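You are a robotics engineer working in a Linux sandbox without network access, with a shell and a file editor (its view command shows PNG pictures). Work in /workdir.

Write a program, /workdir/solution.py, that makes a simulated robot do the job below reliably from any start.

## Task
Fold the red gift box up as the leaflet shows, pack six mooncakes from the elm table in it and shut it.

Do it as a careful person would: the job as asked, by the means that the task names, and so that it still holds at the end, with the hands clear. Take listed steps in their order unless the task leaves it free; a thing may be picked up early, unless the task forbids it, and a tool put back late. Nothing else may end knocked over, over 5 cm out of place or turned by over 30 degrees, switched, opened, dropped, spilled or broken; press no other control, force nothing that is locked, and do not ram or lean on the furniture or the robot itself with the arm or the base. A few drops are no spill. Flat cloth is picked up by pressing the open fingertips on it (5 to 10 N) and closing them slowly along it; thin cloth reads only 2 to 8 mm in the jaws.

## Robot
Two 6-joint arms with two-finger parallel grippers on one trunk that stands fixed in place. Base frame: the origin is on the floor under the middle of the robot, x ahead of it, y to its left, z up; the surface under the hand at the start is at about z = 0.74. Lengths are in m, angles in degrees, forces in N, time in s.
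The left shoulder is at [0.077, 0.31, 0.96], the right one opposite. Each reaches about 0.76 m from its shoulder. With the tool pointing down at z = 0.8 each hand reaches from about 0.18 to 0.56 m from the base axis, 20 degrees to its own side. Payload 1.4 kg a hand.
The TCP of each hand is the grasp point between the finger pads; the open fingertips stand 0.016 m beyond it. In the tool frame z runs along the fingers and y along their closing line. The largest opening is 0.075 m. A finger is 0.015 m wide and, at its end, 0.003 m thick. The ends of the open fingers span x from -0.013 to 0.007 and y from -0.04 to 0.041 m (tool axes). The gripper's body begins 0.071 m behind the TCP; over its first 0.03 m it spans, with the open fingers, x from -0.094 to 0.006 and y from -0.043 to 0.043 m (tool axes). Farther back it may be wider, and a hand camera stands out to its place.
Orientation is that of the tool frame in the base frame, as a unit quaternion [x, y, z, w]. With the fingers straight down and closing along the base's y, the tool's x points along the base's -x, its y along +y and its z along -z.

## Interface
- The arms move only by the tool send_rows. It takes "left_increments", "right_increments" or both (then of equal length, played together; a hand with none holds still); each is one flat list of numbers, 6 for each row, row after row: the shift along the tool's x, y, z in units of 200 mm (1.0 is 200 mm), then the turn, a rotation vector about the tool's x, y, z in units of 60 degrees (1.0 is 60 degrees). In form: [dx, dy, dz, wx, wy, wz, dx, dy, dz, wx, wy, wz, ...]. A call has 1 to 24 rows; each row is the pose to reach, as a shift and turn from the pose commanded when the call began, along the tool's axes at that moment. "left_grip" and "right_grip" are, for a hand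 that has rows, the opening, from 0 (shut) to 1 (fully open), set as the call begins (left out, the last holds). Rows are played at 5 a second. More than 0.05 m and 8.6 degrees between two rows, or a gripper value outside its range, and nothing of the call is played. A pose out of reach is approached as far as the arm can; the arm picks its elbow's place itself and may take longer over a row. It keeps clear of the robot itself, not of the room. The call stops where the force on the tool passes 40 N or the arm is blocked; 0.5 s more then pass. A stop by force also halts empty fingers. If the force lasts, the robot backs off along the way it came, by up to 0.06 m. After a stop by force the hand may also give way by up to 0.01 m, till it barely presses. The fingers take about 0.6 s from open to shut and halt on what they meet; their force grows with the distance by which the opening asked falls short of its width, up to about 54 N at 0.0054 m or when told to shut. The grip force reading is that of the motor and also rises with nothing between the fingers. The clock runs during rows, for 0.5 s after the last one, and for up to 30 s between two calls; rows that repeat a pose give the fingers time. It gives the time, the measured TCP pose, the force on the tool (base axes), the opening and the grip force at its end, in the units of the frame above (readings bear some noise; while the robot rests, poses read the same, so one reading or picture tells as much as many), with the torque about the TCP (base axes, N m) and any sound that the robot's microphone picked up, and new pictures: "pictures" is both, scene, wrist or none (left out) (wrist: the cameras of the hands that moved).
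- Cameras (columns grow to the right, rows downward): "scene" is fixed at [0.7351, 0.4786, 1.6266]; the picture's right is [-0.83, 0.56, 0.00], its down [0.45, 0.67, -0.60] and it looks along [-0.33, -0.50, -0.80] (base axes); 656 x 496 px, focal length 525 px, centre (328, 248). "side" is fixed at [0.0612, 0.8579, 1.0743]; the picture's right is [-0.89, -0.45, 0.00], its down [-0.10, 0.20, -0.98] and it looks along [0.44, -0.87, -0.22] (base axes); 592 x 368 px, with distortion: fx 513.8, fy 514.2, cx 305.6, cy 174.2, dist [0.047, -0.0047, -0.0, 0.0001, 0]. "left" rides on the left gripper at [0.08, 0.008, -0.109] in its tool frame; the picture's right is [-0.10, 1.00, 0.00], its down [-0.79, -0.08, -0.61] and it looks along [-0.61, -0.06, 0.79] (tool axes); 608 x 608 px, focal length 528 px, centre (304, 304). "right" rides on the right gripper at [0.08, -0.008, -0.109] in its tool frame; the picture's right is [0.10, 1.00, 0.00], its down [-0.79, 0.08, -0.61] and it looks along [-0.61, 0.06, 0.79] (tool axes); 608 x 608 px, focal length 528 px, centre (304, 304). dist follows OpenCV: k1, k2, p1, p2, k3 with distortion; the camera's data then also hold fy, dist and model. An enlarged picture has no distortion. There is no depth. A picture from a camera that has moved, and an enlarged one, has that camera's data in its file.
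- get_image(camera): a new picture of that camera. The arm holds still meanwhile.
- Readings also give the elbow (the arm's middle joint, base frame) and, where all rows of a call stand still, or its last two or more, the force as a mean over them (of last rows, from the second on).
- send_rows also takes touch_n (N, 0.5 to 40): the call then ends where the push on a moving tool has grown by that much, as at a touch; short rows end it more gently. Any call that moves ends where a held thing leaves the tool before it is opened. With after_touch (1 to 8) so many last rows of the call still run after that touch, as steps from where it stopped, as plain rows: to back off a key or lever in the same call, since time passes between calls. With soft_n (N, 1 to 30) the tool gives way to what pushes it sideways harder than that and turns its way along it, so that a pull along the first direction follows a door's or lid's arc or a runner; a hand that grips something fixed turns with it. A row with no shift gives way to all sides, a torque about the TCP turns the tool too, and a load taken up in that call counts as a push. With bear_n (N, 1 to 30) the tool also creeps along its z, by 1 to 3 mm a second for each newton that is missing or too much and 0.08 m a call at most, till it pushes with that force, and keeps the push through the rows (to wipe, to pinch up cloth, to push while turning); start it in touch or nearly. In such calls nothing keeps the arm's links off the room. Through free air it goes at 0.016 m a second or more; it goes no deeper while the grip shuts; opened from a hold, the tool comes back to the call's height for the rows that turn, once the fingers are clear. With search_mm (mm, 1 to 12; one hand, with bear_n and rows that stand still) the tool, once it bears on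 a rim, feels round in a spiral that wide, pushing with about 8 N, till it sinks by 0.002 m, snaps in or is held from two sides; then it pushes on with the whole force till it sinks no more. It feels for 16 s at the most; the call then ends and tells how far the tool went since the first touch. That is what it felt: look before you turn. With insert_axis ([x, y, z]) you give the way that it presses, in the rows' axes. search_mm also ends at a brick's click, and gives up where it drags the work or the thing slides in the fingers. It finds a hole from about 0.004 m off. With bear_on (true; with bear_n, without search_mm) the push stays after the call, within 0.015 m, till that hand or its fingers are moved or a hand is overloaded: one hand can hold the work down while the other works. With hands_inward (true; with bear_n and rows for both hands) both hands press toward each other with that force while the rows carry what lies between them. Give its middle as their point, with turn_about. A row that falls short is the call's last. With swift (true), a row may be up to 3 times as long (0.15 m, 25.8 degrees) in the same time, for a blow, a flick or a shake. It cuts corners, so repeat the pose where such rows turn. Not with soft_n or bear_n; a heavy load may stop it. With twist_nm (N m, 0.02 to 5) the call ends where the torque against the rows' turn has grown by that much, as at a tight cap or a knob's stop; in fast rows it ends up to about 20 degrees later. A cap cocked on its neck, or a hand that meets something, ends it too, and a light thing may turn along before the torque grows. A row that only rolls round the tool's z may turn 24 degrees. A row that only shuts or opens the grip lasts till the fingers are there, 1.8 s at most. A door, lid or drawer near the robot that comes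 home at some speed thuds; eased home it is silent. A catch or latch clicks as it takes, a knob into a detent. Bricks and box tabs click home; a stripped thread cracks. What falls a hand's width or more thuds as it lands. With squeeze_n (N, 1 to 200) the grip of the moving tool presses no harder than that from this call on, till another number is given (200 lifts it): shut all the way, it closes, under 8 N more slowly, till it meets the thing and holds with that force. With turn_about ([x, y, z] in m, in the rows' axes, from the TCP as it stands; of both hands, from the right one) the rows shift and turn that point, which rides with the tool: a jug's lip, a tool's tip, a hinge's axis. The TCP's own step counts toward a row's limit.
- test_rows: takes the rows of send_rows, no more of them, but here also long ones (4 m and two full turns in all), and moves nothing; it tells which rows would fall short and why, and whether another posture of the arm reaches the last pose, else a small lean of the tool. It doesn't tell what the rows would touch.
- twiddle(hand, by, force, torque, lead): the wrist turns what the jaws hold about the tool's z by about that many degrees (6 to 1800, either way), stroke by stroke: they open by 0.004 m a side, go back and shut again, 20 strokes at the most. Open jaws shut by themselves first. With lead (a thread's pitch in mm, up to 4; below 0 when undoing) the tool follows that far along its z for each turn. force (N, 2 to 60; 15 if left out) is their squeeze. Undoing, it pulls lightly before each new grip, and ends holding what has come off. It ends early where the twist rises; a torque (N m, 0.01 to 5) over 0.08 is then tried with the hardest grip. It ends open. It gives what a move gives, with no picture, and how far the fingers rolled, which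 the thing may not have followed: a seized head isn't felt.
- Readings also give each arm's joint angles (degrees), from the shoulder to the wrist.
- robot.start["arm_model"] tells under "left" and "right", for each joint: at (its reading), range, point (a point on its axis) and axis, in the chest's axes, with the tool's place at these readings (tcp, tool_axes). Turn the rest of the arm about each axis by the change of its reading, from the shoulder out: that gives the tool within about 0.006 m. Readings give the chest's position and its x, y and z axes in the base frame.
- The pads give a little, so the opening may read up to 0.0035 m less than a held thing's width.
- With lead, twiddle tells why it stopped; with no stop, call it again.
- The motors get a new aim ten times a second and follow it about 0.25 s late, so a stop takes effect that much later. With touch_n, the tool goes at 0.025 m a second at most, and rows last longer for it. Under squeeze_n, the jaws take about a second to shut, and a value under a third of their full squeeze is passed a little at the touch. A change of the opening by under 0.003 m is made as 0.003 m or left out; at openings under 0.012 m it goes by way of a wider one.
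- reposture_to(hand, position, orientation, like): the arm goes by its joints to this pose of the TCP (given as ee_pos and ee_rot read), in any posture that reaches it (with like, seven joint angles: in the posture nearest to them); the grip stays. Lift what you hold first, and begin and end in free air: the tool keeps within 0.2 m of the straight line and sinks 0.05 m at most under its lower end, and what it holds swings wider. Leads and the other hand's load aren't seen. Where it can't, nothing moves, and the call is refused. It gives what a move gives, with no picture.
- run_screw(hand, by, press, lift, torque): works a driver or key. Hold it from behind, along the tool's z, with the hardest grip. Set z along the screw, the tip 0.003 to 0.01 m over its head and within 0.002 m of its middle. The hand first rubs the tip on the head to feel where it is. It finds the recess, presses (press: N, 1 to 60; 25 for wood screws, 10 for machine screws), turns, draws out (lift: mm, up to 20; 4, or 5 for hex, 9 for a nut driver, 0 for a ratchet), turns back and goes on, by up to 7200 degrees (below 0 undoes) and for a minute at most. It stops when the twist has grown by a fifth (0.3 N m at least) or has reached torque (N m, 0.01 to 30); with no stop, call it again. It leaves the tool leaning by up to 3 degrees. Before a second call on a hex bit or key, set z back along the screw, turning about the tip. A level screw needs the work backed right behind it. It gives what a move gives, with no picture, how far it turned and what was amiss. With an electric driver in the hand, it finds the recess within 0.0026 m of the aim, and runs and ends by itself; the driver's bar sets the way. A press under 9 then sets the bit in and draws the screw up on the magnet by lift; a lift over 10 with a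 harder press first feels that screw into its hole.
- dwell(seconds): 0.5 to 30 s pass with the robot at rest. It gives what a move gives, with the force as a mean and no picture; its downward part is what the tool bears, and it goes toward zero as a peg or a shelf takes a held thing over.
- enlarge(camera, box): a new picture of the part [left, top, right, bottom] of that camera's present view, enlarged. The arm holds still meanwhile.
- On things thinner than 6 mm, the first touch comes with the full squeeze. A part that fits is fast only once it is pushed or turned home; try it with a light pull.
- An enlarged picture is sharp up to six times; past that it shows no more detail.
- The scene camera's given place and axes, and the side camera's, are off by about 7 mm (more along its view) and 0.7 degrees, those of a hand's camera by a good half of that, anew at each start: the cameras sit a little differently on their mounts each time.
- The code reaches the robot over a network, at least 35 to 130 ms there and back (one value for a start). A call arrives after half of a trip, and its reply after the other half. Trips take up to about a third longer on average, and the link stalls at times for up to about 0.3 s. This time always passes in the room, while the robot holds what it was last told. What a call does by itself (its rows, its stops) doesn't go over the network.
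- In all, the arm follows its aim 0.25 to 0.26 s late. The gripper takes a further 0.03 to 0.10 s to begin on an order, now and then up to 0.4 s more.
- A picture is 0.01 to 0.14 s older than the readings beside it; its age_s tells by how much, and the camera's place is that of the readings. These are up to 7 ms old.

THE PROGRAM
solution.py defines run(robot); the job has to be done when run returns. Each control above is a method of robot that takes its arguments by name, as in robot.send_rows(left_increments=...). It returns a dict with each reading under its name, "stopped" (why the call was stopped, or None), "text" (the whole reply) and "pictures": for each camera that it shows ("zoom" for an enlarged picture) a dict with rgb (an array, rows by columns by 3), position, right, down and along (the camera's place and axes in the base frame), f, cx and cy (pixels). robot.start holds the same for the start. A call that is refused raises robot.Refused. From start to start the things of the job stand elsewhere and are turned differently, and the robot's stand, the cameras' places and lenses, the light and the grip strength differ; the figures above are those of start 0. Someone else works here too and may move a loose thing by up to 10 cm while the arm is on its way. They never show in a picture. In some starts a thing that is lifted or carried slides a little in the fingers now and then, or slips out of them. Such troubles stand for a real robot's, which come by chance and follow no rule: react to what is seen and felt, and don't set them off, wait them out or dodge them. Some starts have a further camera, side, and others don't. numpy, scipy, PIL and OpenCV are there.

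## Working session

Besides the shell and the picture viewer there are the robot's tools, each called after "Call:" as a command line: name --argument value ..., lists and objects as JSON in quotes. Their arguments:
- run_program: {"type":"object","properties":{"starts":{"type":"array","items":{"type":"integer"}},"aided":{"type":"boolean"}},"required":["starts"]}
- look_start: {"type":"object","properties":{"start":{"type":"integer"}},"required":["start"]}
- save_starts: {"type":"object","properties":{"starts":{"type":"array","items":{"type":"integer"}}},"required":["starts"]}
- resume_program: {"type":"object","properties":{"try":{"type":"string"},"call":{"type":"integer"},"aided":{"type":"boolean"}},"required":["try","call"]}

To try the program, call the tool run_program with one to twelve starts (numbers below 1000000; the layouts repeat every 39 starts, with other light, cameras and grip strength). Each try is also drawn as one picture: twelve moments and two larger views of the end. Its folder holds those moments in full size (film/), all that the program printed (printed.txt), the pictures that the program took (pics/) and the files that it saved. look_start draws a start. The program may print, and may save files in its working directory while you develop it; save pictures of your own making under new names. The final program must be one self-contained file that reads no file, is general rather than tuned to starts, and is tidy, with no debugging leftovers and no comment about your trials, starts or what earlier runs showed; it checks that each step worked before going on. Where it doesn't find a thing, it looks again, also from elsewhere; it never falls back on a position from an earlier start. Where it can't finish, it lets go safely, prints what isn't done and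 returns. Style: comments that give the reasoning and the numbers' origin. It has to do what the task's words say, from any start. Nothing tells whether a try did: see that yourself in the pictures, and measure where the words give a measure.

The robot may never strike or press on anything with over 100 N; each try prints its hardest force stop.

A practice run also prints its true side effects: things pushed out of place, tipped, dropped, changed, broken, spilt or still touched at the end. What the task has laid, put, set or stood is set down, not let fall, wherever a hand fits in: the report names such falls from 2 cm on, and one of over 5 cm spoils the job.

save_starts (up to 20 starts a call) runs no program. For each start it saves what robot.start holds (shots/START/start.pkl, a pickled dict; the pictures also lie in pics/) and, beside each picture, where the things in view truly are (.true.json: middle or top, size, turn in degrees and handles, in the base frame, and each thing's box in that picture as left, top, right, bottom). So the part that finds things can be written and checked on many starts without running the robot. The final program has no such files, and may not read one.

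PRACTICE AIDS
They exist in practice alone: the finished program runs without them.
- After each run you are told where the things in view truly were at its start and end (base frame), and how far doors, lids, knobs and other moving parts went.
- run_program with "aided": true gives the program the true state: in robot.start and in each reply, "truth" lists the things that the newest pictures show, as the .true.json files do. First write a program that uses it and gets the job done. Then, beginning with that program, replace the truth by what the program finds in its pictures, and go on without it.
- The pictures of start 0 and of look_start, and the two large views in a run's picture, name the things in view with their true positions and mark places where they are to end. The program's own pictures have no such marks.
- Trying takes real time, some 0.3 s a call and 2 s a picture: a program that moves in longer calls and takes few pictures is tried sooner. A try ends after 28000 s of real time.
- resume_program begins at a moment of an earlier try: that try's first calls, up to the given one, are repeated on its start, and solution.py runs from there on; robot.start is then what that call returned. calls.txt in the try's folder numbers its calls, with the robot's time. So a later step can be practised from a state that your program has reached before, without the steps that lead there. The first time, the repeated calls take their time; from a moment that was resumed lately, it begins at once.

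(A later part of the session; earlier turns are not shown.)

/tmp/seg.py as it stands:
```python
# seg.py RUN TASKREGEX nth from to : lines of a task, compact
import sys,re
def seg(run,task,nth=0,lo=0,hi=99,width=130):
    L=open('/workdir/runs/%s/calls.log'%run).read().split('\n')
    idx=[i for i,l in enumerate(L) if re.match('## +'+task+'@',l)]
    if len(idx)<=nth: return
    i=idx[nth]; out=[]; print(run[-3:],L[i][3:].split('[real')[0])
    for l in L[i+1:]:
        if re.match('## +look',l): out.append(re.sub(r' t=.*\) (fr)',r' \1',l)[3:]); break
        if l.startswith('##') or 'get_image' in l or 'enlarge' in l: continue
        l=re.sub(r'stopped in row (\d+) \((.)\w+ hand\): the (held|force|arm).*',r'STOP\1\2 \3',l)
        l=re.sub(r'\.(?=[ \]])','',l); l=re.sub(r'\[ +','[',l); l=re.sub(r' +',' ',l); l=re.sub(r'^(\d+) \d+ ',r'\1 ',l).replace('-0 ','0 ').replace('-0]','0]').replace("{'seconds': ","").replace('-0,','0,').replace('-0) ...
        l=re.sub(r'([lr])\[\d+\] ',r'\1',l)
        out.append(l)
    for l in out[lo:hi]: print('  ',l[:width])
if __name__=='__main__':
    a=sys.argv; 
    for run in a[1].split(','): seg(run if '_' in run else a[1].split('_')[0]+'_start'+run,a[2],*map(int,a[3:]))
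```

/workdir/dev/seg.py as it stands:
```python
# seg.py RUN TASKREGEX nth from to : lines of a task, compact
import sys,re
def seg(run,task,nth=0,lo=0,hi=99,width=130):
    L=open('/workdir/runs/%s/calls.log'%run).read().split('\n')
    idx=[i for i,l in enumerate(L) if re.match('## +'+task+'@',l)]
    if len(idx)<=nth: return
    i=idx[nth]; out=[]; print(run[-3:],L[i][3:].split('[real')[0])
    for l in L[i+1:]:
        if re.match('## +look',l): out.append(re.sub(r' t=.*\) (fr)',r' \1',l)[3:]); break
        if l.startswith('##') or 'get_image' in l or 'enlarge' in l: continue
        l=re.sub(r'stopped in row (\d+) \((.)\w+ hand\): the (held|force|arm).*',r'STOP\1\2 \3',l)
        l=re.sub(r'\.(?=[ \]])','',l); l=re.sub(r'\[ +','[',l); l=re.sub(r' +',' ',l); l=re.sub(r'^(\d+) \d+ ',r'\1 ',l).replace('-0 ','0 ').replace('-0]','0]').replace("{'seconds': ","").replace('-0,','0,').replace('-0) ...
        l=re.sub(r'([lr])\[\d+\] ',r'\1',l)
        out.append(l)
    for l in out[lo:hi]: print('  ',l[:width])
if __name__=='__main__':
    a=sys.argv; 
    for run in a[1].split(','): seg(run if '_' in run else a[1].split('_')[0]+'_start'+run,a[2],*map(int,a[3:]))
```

```bash
cd /workdir; python3 dev/seg.py 098_start83 ShutLid 1 1 24 125;  python3 dev/seg.py 098_start83 ShutLid 2 1 8 125; python3 dev/seg.py 098_start83 ShutLid 4 1 6 125; sed -n 392,402p src/4_sight.py; grep -n "GROUPS" -A8 src/4_sight.py | head -14; python3 dev/replay.py 098_start91 310
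```

```text
t83 ShutLid@488 0.66 left (35, -1) (55, 20, 1)  
   491 l[2 -72 30] w18 F[0 -1 10] B(-3,-3,1) 
   492 r[-1 99 152] w0 F[1 1 1] B(-3,-3,1) 
   493 l[3 -69 31] w18 F[0 -5 10] r[-1 47 70] w0 F[3 3 4] B(-3,-3,1) li64 
   494 dwell 4} fr89 ri83 in96 ba80 li65 fl70 feN90 feF90
   495 l[2 -71 31] w18 F[-2 -2 9] r[-2 19 107] w0 F[1 8 7] B(-3,-3,1) wF84 
   496 dwell 4} fr89 ri83 in96 li64 fl70 feN90 feF90 wF86
   497 l[-3 -106 142] w19 F[-1 0 -2] B(2,-18,1) beF88 
   498 l[-2 -56 141] w70 F[-1 1 0] B(2,-18,1) 
   499 l[-12 -43 96] w70 F[0 2 5] B(2,-18,1) wF86 
   500 r[0 103 29] w0 F[0 1 -1] B(2,-18,1) ba82 li66 
   501 r[0 73 33] w0 F[1 1 -1] B(2,-18,1) beN98 
   502 l[-8 -29 82] w70 F[-1 -2 2] r[0 73 33] w0 F[0 1 0] B(2,-18,1) fl106 li68 beN89 
   503 l[-6 -17 81] w70 F[0 -7 5] r[-2 69 35] w0 F[0 6 0] B(3,-16,1) fl117 
   504 l[-6 -21 72] w70 F[1 -6 5] r[-2 68 35] w0 F[0 4 -1] B(3,-16,1) li72 
   505 l[-6 -25 58] w70 F[1 -7 7] r[-2 68 35] w0 F[0 5 1] B(3,-15,1) ba85 li79 
   506 l[-6 -15 80] w71 F[0 -9 6] r[-2 69 35] w0 F[0 10 1] B(3,-15,1) ba82 li68 
   507 l[-6 -19 72] w70 F[1 -7 5] r[-2 69 35] w0 F[1 7 1] B(3,-15,1) li72 
   508 l[-6 -23 59] w70 F[1 -10 7] r[-2 68 36] w0 F[1 8 0] B(3,-15,1) ba85 li78 
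   509 l[-7 -13 80] w71 F[1 -10 6] r[-1 69 35] w0 F[-1 10 1] B(3,-15,1) ba82 li67 
   510 l[-6 -18 72] w71 F[0 -10 7] r[-2 69 36] w0 F[0 11 1] B(3,-15,1) li72 
   511 l[-6 -22 59] w71 F[3 -10 7] r[-2 68 36] w0 F[1 9 0] B(3,-15,1) ba85 li78 
   512 l[-7 -29 58] w70 F[0 -1 4] r[-1 73 32] w0 F[3 1 2] B(2,-14,1) 
   513 l[0 -50 109] w70 F[-3 0 0] r[0 117 91] w0 F[-1 -1 -1] B(3,-14,1) fl70 li65 ba77 
t83 ShutLid@517 0.66 left (35, -1) (45, 20, 1)  
   520 l[6 -75 28] w20 F[3 0 9] B(-4,-8,2) ri91 in88 li47 
   521 r[-2 94 199] w0 F[0 0 0] B(-9,-12,3) ri93 in86 li45 STOP2l held
   522 l[4 -80 25] w21 F[0 -2 8] r[-1 100 154] w0 F[1 -1 1] B(-9,-12,3 t2) 
   523 l[5 -75 26] w21 F[0 -6 9] r[-5 52 62] w0 F[0 1 2] B(-9,-12,3) li65 
   524 dwell 4} fr89 ri93 in86 ba78 li65 fl70 feN90 feF90
   525 l[4 -77 26] w21 F[0 0 9] r[-1 18 105] w0 F[2 7 6] B(-9,-12,3) 
   526 dwell 4} fr89 ri93 in86 li65 fl70 feN90 feF90 wN86
t83 ShutLid@573 0.63 left (35, -1) (45, 20, 1)  
   576 l[5 -73 29] w19 F[6 -3 19] B(-3,-5,1 t1) ri95 in84 li47 
   577 r[0 95 164] w0 F[0 1 3] B(-5,-2,2) fl83 li62 
   578 l[5 -67 28] w21 F[-2 -5 7] r[-11 30 139] w0 F[1 7 15] B(-9,-3,5) fl92 li88 
   579 dwell 4} fr89 ri95 in84 li86 fl92 feN90 feF90 wF85
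   580 l[4 -70 27] w21 F[2 1 10] r[-4 1 105] w0 F[5 5 6] B(-9,-3,5) fl120 li103 
            shapes = np.tile(angles, (len(tries), 1))
            shapes[:, which] = tries
            motions, total = self.box @ fold(shapes), -price * np.minimum(length(tries - angles[which]) / 30, 1)
            for view, camera in zip(views, cameras):
                _, points, tangents, shown = card_edges(camera[:3, 3], motions, pick)
                value, weight = view.agreement(apply(inverse(camera), points), tangents @ camera[:3, :3],
                                               tolerance * (0.5 if len(which) == 1 else 1))
                total += ((value - 0.4) * weight * shown).sum(1)
            return total

        limits = np.array(list(group.values()))
141:    GROUPS = ([{("side", s): (-5, 110)} for s in (NEAR, FAR)]
142-              + [{(ear, s): (-35, 115)} for ear in ("front ear", "back ear") for s in (NEAR, FAR)]
143-              + [{"front": (-5, 95), "rim": (-5, 100), "inner": (-10, 115)}, {"back": (-5, 95), "lid": (-15, 100)}]
144-              + [{("wing", s): (-20, 115)} for s in (NEAR, FAR)] + [{"flap": (-20, 115)}])
145-    TOUCHED, LEFT_ALONE = 6, 2.5
146-
147-    def __init__(self):
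148-        # The task gives the cameras' errors; a joint's zero, sag and play add up to its 2 to 6 degrees.
149-        spreads = {"scene": [0.008, 0.008, 0.015, 0.012, 0.012, 0.012],
--
414:                for group in self.GROUPS:
415-                    seen, due = (n[[NAMES.index(name) for name in group]] for n in self.support(views))
416-                    if any(map(self.doubt.get, group)) and (np.any(seen < 0.75 * due - 1) or due.sum() < 8):
417-                        self.seek_folds(views, group)
310 ('wing', -1) before fr89 ri80 in99 ba33 li13 fl3 sN88 sF88 feN90 feF90 beN86 beF88 wF85 
 after fr89 ri80 in99 ba34 li12 fl3 sN88 sF88 feN90 feF90 beN87 beF88 wF-8 
 truth fr89 ri82 in97 ba32 li14 fl5 sN88 sF89 feN90 feF90 beN87 beF87 wF86
```

View /workdir/view/a.png

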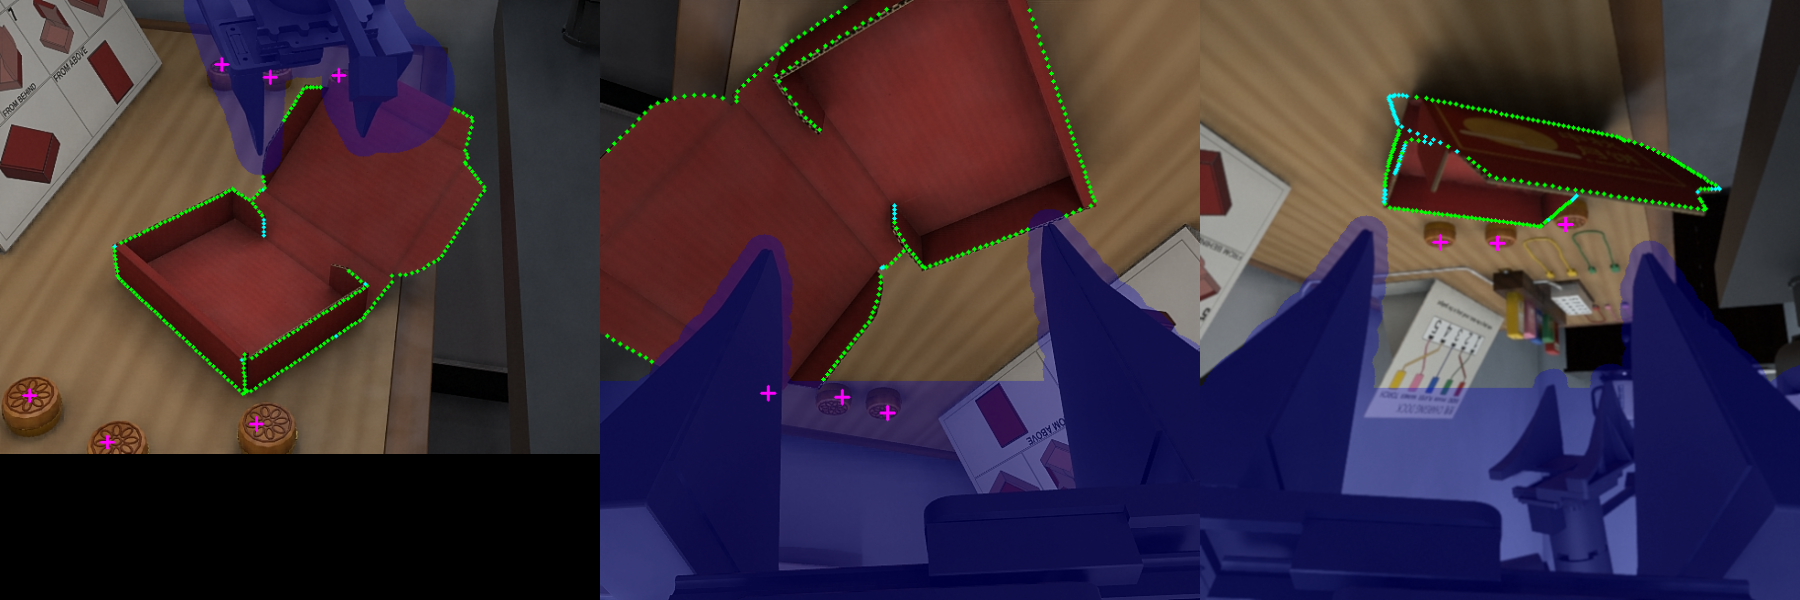

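```bash
cd /workdir; ls; wc -l src/*.py; cat src/5_cell.py
```

```text
dev
pics
runs
shots
solution.py
src
start0
view
   189 src/1_math.py
   115 src/2_carton.py
    78 src/3_body.py
   591 src/4_sight.py
   543 src/5_cell.py
   973 src/6_steps.py
    87 src/7_main.py
  2576 total


# ------------------------------------------------------------------------------------------------
# Moving the arms. Their joints are springs, so a push is asked for by commanding the joints beyond
# where they are to be. A pace is the most that a row may shift, turn, and change a joint.

QUICK, STEADY, SLOW, CREEP = (0.043, 7.6, 20), (0.02, 6.5, 12), (0.011, 5, 4), (0.006, 3, 3)
MOST_ROWS = 24
FULL_SQUEEZE = 200
# The room that a ball should have: the farther from the fingertips, the more an error of angle tells.
NEED = np.r_[np.interp(length(HAND[:, :3]), [0.01, 0.1], [0.002, 0.012]), np.full(len(ARM_RADII), 0.015)]
IS_FINGER, IS_END = (np.pad(flags, (0, len(ARM_RADII))) for flags in (JAW_OF != 0, FINGER_END))
ARMS_APART = 0.04
ALL = slice(None)


def other(side):
    return SIDES[side == "left"]


class Key:
    """A pose of the fingertips in the box frame.

    With it go the opening, a push (at a point of the tip frame), the carton's shape meanwhile (its
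    changed creases and the floor's motion), and the panels that the fingers may touch.
    """

    def __init__(self, T, width=0.0, force=NONE, at=NONE, folds=(), touch=(), floor=np.eye(4)):
        self.T, self.width, self.force, self.at = T, width, np.asarray(force, float), at
        self.folds, self.touch, self.floor = dict(folds), touch, floor

    def but(self, by=NONE, back=0.0, **changes):
        """This key shifted, drawn back along the fingers, or otherwise changed."""
        return Key(**{**vars(self), "T": shift(by) @ self.T @ shift(-back * Z), **changes})

    def slack(self, by=NONE, back=0.0, **changes):
        return self.but(by, back, force=NONE, **changes)


class Batch:
    """Keys side by side as arrays."""

    def __init__(self, keys, folds):
        self.T, self.width, self.force, self.at, self.floor = (
            np.array([getattr(key, name) for key in keys]) for name in ("T", "width", "force", "at", "floor"))
        self.angles = np.array([list({**folds, **key.folds}.values()) for key in keys])
        self.touch = np.array([[name in key.touch for name in NAMES] for key in keys])

    def from_carton(self, centres, which, balls=ALL, berth=0):
        """For these keys, the least margin of balls (in the box frame) from the panels and the table."""
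        margins, berth = [], np.broadcast_to(berth, len(which))
        for part in np.array_split(np.arange(len(which)), len(which) // 100 + 1):
            index, at = which[part], centres[part]
            touch = self.touch[index, :, None]
            gaps = from_panels(self.floor[index, None] @ fold(self.angles[index]), at)
            gaps[touch & IS_FINGER[balls] | touch.any(1, keepdims=True) & IS_END[balls]] = 1
            gaps = np.minimum(gaps.min(1) - berth[part, None], np.where(IS_END[balls], 1, at[..., 2]))
            margins.append(((gaps - RADII[balls]) / NEED[balls]).min(1))
        return np.concatenate(margins)


class Hand:
    """An arm's latest readings, the pose that it has been told, and the joint angles meant by that."""

    def __init__(self, side, chain, start):
        self.side, self.chain = side, chain
        self.sign = np.sign(chain.point[0, 1])
        self.update(start)
        self.anchor()

    def update(self, reply):
        position, quaternion, self.width = (reply[f"{self.side}_{name}"] for name in ("ee_pos", "ee_rot", "width"))
        self.read = pose(Rotation.from_quat(quaternion).as_matrix(), position)
        q = self.chain.joints(self.read)
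        self.q = q if np.isfinite(q).all() else np.array(reply[f"{self.side}_joint angles"])[Chain.USED]

    def anchor(self):
        """Rows are relative, so taking the reading in free air for the command cancels sag and friction."""
        self.command = self.aim = self.q

    def rows(self, path):
        steps = inverse(self.chain.forward(self.command)[0]) @ self.chain.forward(path)[0]
        return np.hstack([steps[:, :3, 3] / 0.2, rotvec(steps) / np.radians(60)]).ravel().tolist()

    def rows_needed(self, a, b, pace):
        T = self.chain.forward(np.linspace(a, b, 9))[0]
        steps = inverse(T[:-1]) @ T[1:]
        sizes = 8 * length(steps[:, :3, 3]).max(), 8 * np.degrees(length(rotvec(steps))).max(), abs(b - a).max()
        return max(1, int(np.ceil(max(np.divide(sizes, pace)))))

    def slack(self, q, command):
        """The margin to the lag at which the arm counts as blocked: 0.125 m or 20.5 degrees at the tool."""
        lag = inverse(self.chain.forward(q)[0]) @ self.chain.forward(command)[0]
        return np.minimum((0.125 - length(lag[:, :3, 3])) / 0.015, (20.5 - np.degrees(length(rotvec(lag)))) / 3)

    def spare(self, q):
        """The margin to the joints' stops; a stretched elbow and a straight wrist are avoided too."""
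        spare = np.minimum(q - self.chain.range[:, 0], self.chain.range[:, 1] - q)
        return np.nan_to_num(((spare - [3, 3, 12, 3, 8, 3]) / [12, 12, 25, 12, 12, 12]).min(-1), nan=-9)


class Cell:
    """The robot, and all that it knows of the things before it."""

    def __init__(self, robot):
        self.robot, start = robot, robot.start
        chest = pose(np.transpose(start["chest axes"]), start["chest position"])
        self.hands = {side: Hand(side, Chain(start["arm_model"][side], chest), start) for side in SIDES}
        self.belief, self.room = Belief(), Room()
        views = {name: View(start["pictures"][name], self.hands, name) for name in ("scene", *SIDES)}
        self.mounts = {side: views[side].mount for side in SIDES}
        self.scene = views["scene"]
        self.belief.discover([self.belief.admit(view) for view in views.values()])
        self.clicks, self.goes, self.tried = 0, collections.Counter(), collections.Counter()

    def call(self, name, **arguments):
        try:
            reply = getattr(self.robot, name)(**arguments)
        except self.robot.Refused as refusal:
            raise Trouble(f"the robot refused a call: {refusal}") from refusal
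        for side, hand in self.hands.items():
            if f"{side}_ee_pos" in reply:
                hand.update(reply)
        self.clicks += str(reply.get("heard")).count("click")
        return reply

    def wait(self, seconds):
        self.call("dwell", seconds=seconds)

    # -- Between the box frame and the joints

    def tip(self, side):
        """Where the fingertips truly are, in the box frame."""
        hand, belief = self.hands[side], self.belief
        T = hand.chain.forward(hand.q + belief.joint_errors(hand, hand.q))[0]
        return inverse(belief.box) @ nudge(belief[side, "base"]) @ T @ TIP

    def centres(self, side, q, width):
        """The true centres of an arm's balls at joint readings."""
        hand = self.hands[side]
        centres = body_centres(hand.chain, q + self.belief.joint_errors(hand, q), width)
        return apply(nudge(self.belief[side, "base"]), centres)

    def joints(self, side, batch, box, which=ALL):
        """The joint readings at keys, and the commands that also give their pushes."""
        hand = self.hands[side]
        W = inverse(nudge(self.belief[side, "base"])) @ box @ batch.T[which]
        q = hand.chain.joints(W @ inverse(TIP))
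        _, points, axes = hand.chain.forward(q)
        levers = cross(axes, apply(W, batch.at[which])[:, None] - points)
        q = q - self.belief.joint_errors(hand, q)
        return q, q + np.degrees((levers * rotate(box, batch.force[which])[:, None]).sum(-1) / STIFFNESS)

    def commands(self, side, keys):
        return self.joints(side, Batch(keys, self.belief.folds), self.belief.box)[1]

    def clearance(self, side, batch, which, box, q, command, cakes, berth=0):
        """The least margin from all things at each of these keys, and the balls that the robot checks.

        A berth is further room to keep in passing, as a panel may stand some degrees off.
        """
        centres = self.centres(side, q, batch.width[which])
        aimed = body_centres(self.hands[side].chain, command, batch.width[which])
        margins = [batch.from_carton(apply(inverse(box), centres), which, berth=berth),
                   ((from_trunk(aimed[:, :-4]) - RADII[:-4] - 0.006) / 0.02).min(1),
                   (length(aimed[:, len(HAND) - 1, None] - aimed[:, -3:]).min(1) - 0.08) / 0.03,  # camera to upper arm
                   ((from_cakes(centres, cakes) - RADII - np.reshape(berth, (-1, 1)) / 2) / (NEED + 0.002)).min(1),
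                   self.room.margin(centres)]
        return np.min(margins, 0), aimed

    # -- Rows

    def path(self, ends, pace):
        """Joint angles row by row, for one hand or both, through the same number of ends each."""
        paths = {side: [self.hands[side].command] for side in ends}
        for stage in zip(*ends.values()):
            count = max(self.hands[side].rows_needed(paths[side][-1], q, pace) for side, q in zip(ends, stage))
            for side, q in zip(ends, stage):
                paths[side] += list(np.linspace(paths[side][-1], q, count + 1)[1:])
        return {side: np.array(path[1:]) for side, path in paths.items()}

    def send(self, paths, options):
        """One call of rows. Gives the number of rows that are done."""
        rows = {f"{side}_increments": self.hands[side].rows(path) for side, path in paths.items()}
        reply = self.call("send_rows", **rows, **options)
        short = " ".join(text for name, text in reply.items() if "out of reach" in name)
        by = re.search(r"take that pose.*short by ([\d.]+) m and ([\d.]+) deg", short)
        if by and float(by[1]) < 0.005 and float(by[2]) < 5:
            short = ""
        row = re.search(r"row (\d+)", reply["stopped"] or short)
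        done = int(row[1]) - 1 if row else min(map(len, paths.values()))
        for side, path in paths.items() if done else ():
            self.hands[side].command = self.hands[side].aim = path[done - 1]
        if reply["stopped"]:
            # Any stop takes the push out of both hands.
            for hand in self.hands.values():
                hand.command = hand.q
        if short or reply["stopped"] and "left the tool" not in reply["stopped"]:
            raise Trouble(short or reply["stopped"])
        return done

    def play(self, paths, grips, holding=False, **options):
        """Play joint paths. Jaws that only slide off the card stop a call too; then it is taken up again."""
        options.update({f"{side}_grip": min(width / JAWS, 1.0) for side, width in grips.items()})
        for _ in range(12):
            count = min(map(len, paths.values()))
            done = self.send({side: path[:MOST_ROWS] for side, path in paths.items()}, options)
            if done == count:
                return
            paths = {side: path[done:] for side, path in paths.items()}
            if done < MOST_ROWS:
                if holding:
                    raise Trouble("what was held has left the jaws")
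                pushing = {side: [hand.aim] * (count - done) for side, hand in self.hands.items()
                           if abs(hand.aim - hand.command).max() > 1}
                paths = self.path({**pushing, **paths}, QUICK)
        raise Trouble("a move was stopped again and again")

    def both(self, keys, pace=SLOW, hold=0, grips=(), **options):
        """Lead hands through keys, as many for each, and stay for some rows at the last."""
        self.belief.suspect(name for side in keys for key in keys[side] for name in key.folds)
        ends = {side: self.commands(side, keys[side]) for side in keys}
        if not all(np.isfinite(q).all() for q in ends.values()):
            raise Trouble("a pose is out of reach")
        paths = {side: np.vstack([path] + [path[-1]] * hold) for side, path in self.path(ends, pace).items()}
        self.play(paths, dict(grips), **options)

    def do(self, side, *keys, pace=STEADY, grip=None, **options):
        self.both({side: keys}, pace, grips={} if grip is None else {side: grip}, **options)

    def land(self, side, key):
        """Set the fingertips down before they push, or they would swing aside in the air."""
        self.do(side, key.slack(0.005 * Z), key.slack(-0.007 * Z), key, pace=SLOW)

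    def shut(self, side, width):
        """Work the jaws alone: a call that moves the hand too is stopped when card slides between them."""
        self.play({side: np.tile(self.hands[side].command, (2, 1))}, {side: width})

    def pinch(self, side, key, thickness=CARD, squeeze=FULL_SQUEEZE):
        self.do(side, key, pace=CREEP, grip=0, squeeze_n=squeeze, hold=3 if squeeze == FULL_SQUEEZE else 8)
        self.check_grip(side, thickness)

    def check_grip(self, side, thickness=CARD):
        """The pads give, so a held thing reads somewhat thinner than it is."""
        if not max(0.3 * thickness, thickness - 0.009) < self.hands[side].width < thickness + 0.005:
            raise Trouble(f"the {side} jaws don't hold what they should")

    def let_go(self, side, key, width=0.026):
        self.do(side, key.slack(), grip=width, squeeze_n=FULL_SQUEEZE, hold=2)
        self.do(side, key.slack(back=0.05))

    # -- Through free air

    def route(self, side, key):
        """Rows to a key: straight by the joints where that is clear, else over the top or by the lookout."""
        hand, here, rival = self.hands[side], self.tip(side), self.hands[other(side)]
        width, box = max(hand.width, key.width), self.belief.box
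        there = body_centres(rival.chain, np.array([rival.q, rival.command]), rival.width)
        best = -np.inf, None
        for cost, height, aside in sorted((h + 0.15 * a, h, a) for h in (0, 0.08, 0.13, 0.19, 0.25) for a in (0, 1)):
            if best[0] > 0.8 - cost - 0.01:
                break
            stops = [Key(T).but(Z * (height - T[2, 3])) if height > T[2, 3] else None for T in (here, key.T)]
            stops = [stop for stop in (stops[0], aside and self.lookouts(side)[0], stops[1], key) if stop]
            ends = self.commands(side, stops)
            if not np.isfinite(ends[-1]).all():
                raise Trouble("a pose is out of reach")
            ends = {side: np.vstack([ends[:-1][hand.spare(ends[:-1]) > -0.2], ends[-1]])}
            probes = self.path(ends, (0.02, 10, 20))[side]
            probes = probes[1:-2] if len(probes) > 3 else probes[-1:]
            tips = (inverse(box) @ hand.chain.forward(probes)[0] @ TIP)[:, :3, 3]
            berth = np.clip(0.4 * cdist(tips, [here[:3, 3], key.T[:3, 3]]).min(1) - 0.006, 0, 0.02)
            margins, aimed = self.clearance(side, Batch([Key(key.T, width)], self.belief.folds), np.zeros(len(probes), int),
                                            box, probes, probes, self.room.all_cakes(box), berth)
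            score = min(margins.min(), between(aimed, there) / ARMS_APART, 0.8) - cost
            if score > best[0]:
                best = score, ends
        return self.path(best[1], QUICK)[side]

    def travel(self, keys):
        """Bring hands to keys in free air: together where they keep apart, else one after the other."""
        keys = {side: key for side, key in keys.items() if abs(self.hands[side].width - key.width) > 0.004
                or not abs(self.commands(side, [key]) - self.hands[side].command).max() < 1.5}
        paths = {side: self.route(side, key) for side, key in keys.items()}
        if not paths:
            return
        count = max(map(len, paths.values())) + 1
        paths = {side: np.pad(path, ((0, count - len(path)), (0, 0)), "edge") for side, path in paths.items()}
        if len(paths) == 2:
            a, b = (body_centres(self.hands[side].chain, path, JAWS) for side, path in paths.items())
            gaps = list(map(between, a, b))
            if min(gaps) < min(2 * ARMS_APART, gaps[0], gaps[-1]) - 0.005:
                swap = min(between(a, b[0]), between(a[-1], b)) < min(between(a[0], b), between(a, b[-1]), ARMS_APART)
                for side in list(keys)[::-1 if swap else 1]:
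                    self.travel({side: keys[side]})
                return
        self.play(paths, {side: key.width for side, key in keys.items()}, squeeze_n=FULL_SQUEEZE)
        for side in keys:
            self.hands[side].anchor()

    def back_off(self):
        """After any trouble: take the push away, open the jaws, and draw the fingers out the way they point."""
        for hand in self.hands.values():
            hand.aim = hand.command
        for side in sorted(SIDES, key=lambda side: -self.tip(side)[2, 3]):
            here = Key(self.tip(side))
            if here.T[2, 3] > 0.2:
                continue
            with contextlib.suppress(Trouble):
                self.do(side, here, grip=max(self.hands[side].width + 0.008, 0.024), squeeze_n=FULL_SQUEEZE, hold=2)
            for away in (here.but(back=0.06), here.but(0.06 * Z)):
                with contextlib.suppress(Trouble):
                    self.do(side, away)
                    self.hands[side].anchor()
                    break

    # -- Looking

    def picture(self, camera):
        return View(self.call("get_image", camera=camera)["pictures"][camera], self.hands, camera)

    def close_up(self):
        """The scene camera's view of the carton and a hand's breadth around it."""
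        camera = self.belief.camera(self.scene)[0]
        pixels = self.scene.project(camera, apply(self.belief.motions()[RIM_PANEL], RIM_AT))
        margin = 0.06 * self.scene.f / length(camera[:3, 3] - self.belief.box[:3, 3])
        box = np.r_[np.maximum(pixels.min(0) - margin, 0), np.minimum(pixels.max(0) + margin, self.scene.size)]
        if min(box[2:] - box[:2]) < 60:
            return self.picture("scene")
        return View(self.call("enlarge", camera="scene", box=box.tolist())["pictures"]["zoom"], self.hands, "scene")

    def gaze(self, side, position, target, roll=0):
        """The key with the fingertips at a place, and a target in the part of the picture that they leave free."""
        mount = inverse(TIP) @ self.mounts[side]
        own, eye = aim(rotate(mount, [0, -0.33, 1]), rotate(mount, Y)), position
        for _ in range(3):
            T = pose(aim(target - eye, Z) @ turn(Z, roll) @ own.T, position)
            eye = apply(T, mount[:3, 3])
        return Key(inverse(self.belief.box) @ T, JAWS)

    def roomiest(self, side, keys, bonus=None):
        """Keys in free air, best first; those that touch something are left out."""
        batch, box = Batch(keys, self.belief.folds), self.belief.box
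        q = self.joints(side, batch, box)[0]
        spare = self.hands[side].spare(q)
        which = np.flatnonzero(spare > 0)
        if not len(which):
            return []
        margins, centres = self.clearance(side, batch, which, box, q[which], q[which], self.room.all_cakes(box))
        margins = np.minimum(np.minimum(margins / 2, spare[which]), 1)
        return [keys[which[k]] for k in np.argsort(-margins - (bonus(centres) if bonus else 0), kind="stable")
                if margins[k] > 0.2]

    def lookouts(self, side, rival=None):
        """Places by the arm's own shoulder from which it sees the box, clear of what the other arm will sweep."""
        box, sign = self.belief.box, self.hands[side].sign
        keys = [self.gaze(side, np.array([x, sign * y, z]), apply(box, 0.04 * Y))
                for z, x, y in grid((0.98, 1.05), (0.26, 0.32, 0.21), (0.25, 0.33, 0.18, 0.41))]
        eye = self.scene.given[:3, 3]
        sights = unit(apply(box, grid((-0.12, 0.12), (-0.14, 0, 0.14, 0.26), [0.02])) - eye)

        def bonus(centres):
            """The arm shouldn't hide the box from the scene camera either."""
            offsets = length(cross(sights[:, None, None], centres[:, COARSE] - eye))
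            gaps = [between(arm, rival) for arm in centres] if rival is not None else 1
            return (offsets > RADII[COARSE] + 0.015).all(-1).mean(0) + 2 * np.minimum(np.divide(gaps, 2 * ARMS_APART), 1)

        return self.roomiest(side, keys, bonus) or keys

    def look(self):
        """Stand back and find the box, its creases and the cakes; from other places too if need be."""
        for attempt in range(5):
            lookouts = {side: self.lookouts(side) for side in sorted(SIDES, key=lambda side: -self.tip(side)[2, 3])}
            try:
                self.travel({side: keys[attempt * 3 % len(keys)] for side, keys in lookouts.items()})
            except Trouble:
                self.back_off()
                continue
            views = [self.picture("scene") if attempt else self.close_up()] + [self.picture(side) for side in SIDES]
            trial = copy.deepcopy(self.belief)
            if trial.follow([trial.admit(view) for view in views]) > 0.5 - 0.04 * attempt:
                self.belief = trial
                # Once the lid has been pushed over them, the cakes are out of sight and out of reach.
                for view in views if not self.goes["ShutLid"] else ():
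                    self.room.notice(trial, view)
                return
        raise Trouble("the box can't be found")

    def seek_cakes(self):
        """While a cake is missing, look at the table part by part; an arm at its lookout hides what is below it."""
        room, choice = self.room, 5 * self.goes["search"]
        self.goes["search"] += 1
        for x, side in itertools.product((room.edge + 0.09, 0.56), SIDES[::-1]):
            if not room.missing:
                break
            sign = self.hands[side].sign
            target = np.array([x, sign * 0.28, TABLE])
            keys = self.roomiest(side, [self.gaze(side, target - 0.27 * heading(sign * azimuth, tilt), target, sign * roll)
                                        for azimuth, tilt, roll in grid((0, 30, 60, 90, 120), (35, 20), (0, 45, 90))])
            if keys:
                self.travel({other(side): self.lookouts(other(side))[0], side: keys[choice % len(keys)]})
                for camera in (side, "scene"):
                    room.notice(self.belief, self.belief.admit(self.picture(camera)))

    def glance(self, side):
        """From close by, correct the hand's place against the box, and notice if someone has moved it."""
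        view = self.belief.admit(self.picture(side))
        self.belief.loosen(0.002, 0.5)
        seen, due = self.belief.adjust(view, 0.012)
        if seen < 0.35 * due - 4:
            raise Trouble("the box isn't where it was")
        return view

    def calibrate(self):
        """Look at the flat blank from differently turned wrists, which shows each joint's true zero."""
        for _ in range(3):
            self.travel({side: self.lookouts(side)[0] for side in SIDES})
            self.belief = belief = Belief()
            views = [belief.admit(self.picture(name)) for name in ("scene", *SIDES)]
            if belief.discover(views) < 0.35:
                continue
            first = belief.admit(self.close_up())
            belief.adjust(first, 0.05)
            for side in SIDES:
                box, sign = belief.box, self.hands[side].sign
                for azimuth, tilt, roll in ((-80, 35, 0), (-5, 35, -35), (-40, 55, 40)):
                    keys = [self.gaze(side, box[:3, 3] - distance * heading(sign * (azimuth + a), tilt + t),
                                      apply(box, 0.04 * Y), sign * (roll + r))
                            for distance, a, t, r in grid((0.23, 0.29), (0, -20, 20), (0, -12, 12), (0, -25, 25))]
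                    for key in self.roomiest(side, keys)[:1]:
                        self.travel({side: key})
                        views.append(self.picture(side))
                self.travel({side: self.lookouts(side)[0]})
            # The pictures only fit together if nobody has moved the blank meanwhile.
            last = belief.admit(self.close_up())
            before, after = (np.divide(*np.sum(belief.support([view]), 1) + [0, 1]) for view in (first, last))
            if after < 0.7 * before:
                continue
            for side in SIDES:
                own = [view for view in views if view.hand and view.hand.side == side]
                belief.see_fingertips(own)
                for view in own:
                    belief.adjust(belief.admit(view), 0.05)
            self.room.survey(belief, views)
            for view in views:
                self.room.notice(belief, view)
            return
        raise Trouble("the flat box can't be found")


# ------------------------------------------------------------------------------------------------
# Choosing how to do a step. A task spans a grid of ways; each way is a list of keys, and its score
# is its least margin from joint stops and from things (1 is ample, 0 touches) less a cost.

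Way = collections.namedtuple("Way", "score task side how swept")


class Task:
    sides, grid = SIDES, []
    helper = None               # what the other hand does meanwhile
    together = [(ALL, ALL)]     # which keys of the two fall in the same time
    place = (0.41, 0.01, 172)   # where both wrists reach round the box best, for this step and the next ones

    def __init__(self, cell):
        self.cell, self.name = cell, type(self).__name__

    @property
    def folds(self):
        return self.cell.belief.folds

    def keys(self, *how):
        raise NotImplementedError

    def cost(self, *how):
        return 0.0

    def obstacles(self, box):
        return self.cell.room.all_cakes(box)

    def drafts(self):
        """What holds wherever the box stands: the ways' keys, their costs, and how the hand fits the carton."""
        hows = list(itertools.product(*self.grid))
        batch = Batch([key for how in hows for key in self.keys(*how)], self.folds)
        balls, index = COARSE[COARSE < len(HAND)], np.arange(len(batch.T))
        centres = hand_centres(batch.T, batch.width)
        fit = batch.from_carton(centres[:, balls], index, balls)
        return (hows, batch, index.reshape(len(hows), -1), fit.reshape(len(hows), -1).min(1),
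                np.array([self.cost(*how) for how in hows]), centres[:, BULK])

    def ways(self, box, side, count, rival=None):
        """The best few ways for a hand, if need be beside the other arm; one that has failed counts for less."""
        cell, hand, (hows, batch, index, fit, costs, bulk) = self.cell, self.cell.hands[side], self.drafts
        q, command = cell.joints(side, batch, box)
        # A fingertip can't land beside the table.
        landing = np.where(batch.T[:, 2, 3] < 0.008, apply(box, batch.T[:, :3, 3])[:, 0] - cell.room.edge, 1)
        reach = np.min([hand.spare(q), hand.spare(command), (landing - batch.width / 4) / 0.015], 0)
        hard = (reach > -1) & (length(batch.force) > 9)
        reach[hard] = np.minimum(reach[hard], hand.slack(q[hard], command[hard]))
        margins = rough = np.minimum(reach[index].min(1), fit)
        if rival is not None:
            gaps = cdist(apply(box, bulk).reshape(-1, 3), rival[:, 0, COARSE].mean(0)) - GIRTH[COARSE]
            gaps = (gaps.min(1).reshape(len(hows), -1, len(BULK)) - GIRTH[BULK]).min((1, 2))
            rough = np.minimum(margins, gaps / (2.5 * ARMS_APART))
        costs = costs + [0.25 * cell.tried[self.name, side, how] for how in hows]
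        best = [k for k in np.argsort(costs - np.minimum(rough, 1) - 0.02 * np.minimum(rough, 3))[:count]
                if margins[k] > -1]
        if not best:
            return []
        which = index[best].ravel()
        clear, aimed = cell.clearance(side, batch, which, box, q[which], command[which], self.obstacles(box))
        margins = np.minimum(margins[best], clear.reshape(len(best), -1).min(1))
        scores = np.minimum(margins, 1) + 0.02 * np.minimum(margins, 3) - costs[best]
        swept = np.concatenate([aimed, body_centres(hand.chain, q[which], batch.width[which])], 1)
        swept = swept.reshape(len(best), -1, 2, len(RADII), 3)
        return [Way(scores[k], self, side, hows[best[k]], swept[k]) for k in np.argsort(-scores)]

    def plan(self, box, count=40):
        """The best score with the box at a pose, the way that has it, and the helper's way."""
        best = -9, None, None
        for side in self.sides:
            ways = [way for way in self.ways(box, side, count) if way.score > best[0]]
            if ways and not self.helper:
                best = ways[0].score, ways[0], None
            elif ways:
                aids = self.helper.ways(box, other(side), count, ways[0].swept[self.together[0][0]])
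                for way, aid in itertools.product(ways[:8], aids):
                    if min(way.score, aid.score) > best[0]:
                        gap = min(between(way.swept[own], aid.swept[its]) for own, its in self.together)
                        score = min(way.score, aid.score, gap / ARMS_APART)
                        best = max(best, (score, way, aid), key=lambda plan: plan[0])
        return best

    def approach(self, way, aid):
        """Bring the hands to their first keys, let the helper take hold, and give the keys as now seen."""
        cell, idle = self.cell, other(way.side)
        cell.travel({idle: self.helper.keys(*aid.how)[0] if aid else cell.lookouts(idle, way.swept)[0],
                     way.side: self.keys(*way.how)[0]})
        if aid:
            cell.glance(aid.side)
            self.helper.take_hold(aid)
        cell.glance(way.side)
        return self.keys(*way.how)
```

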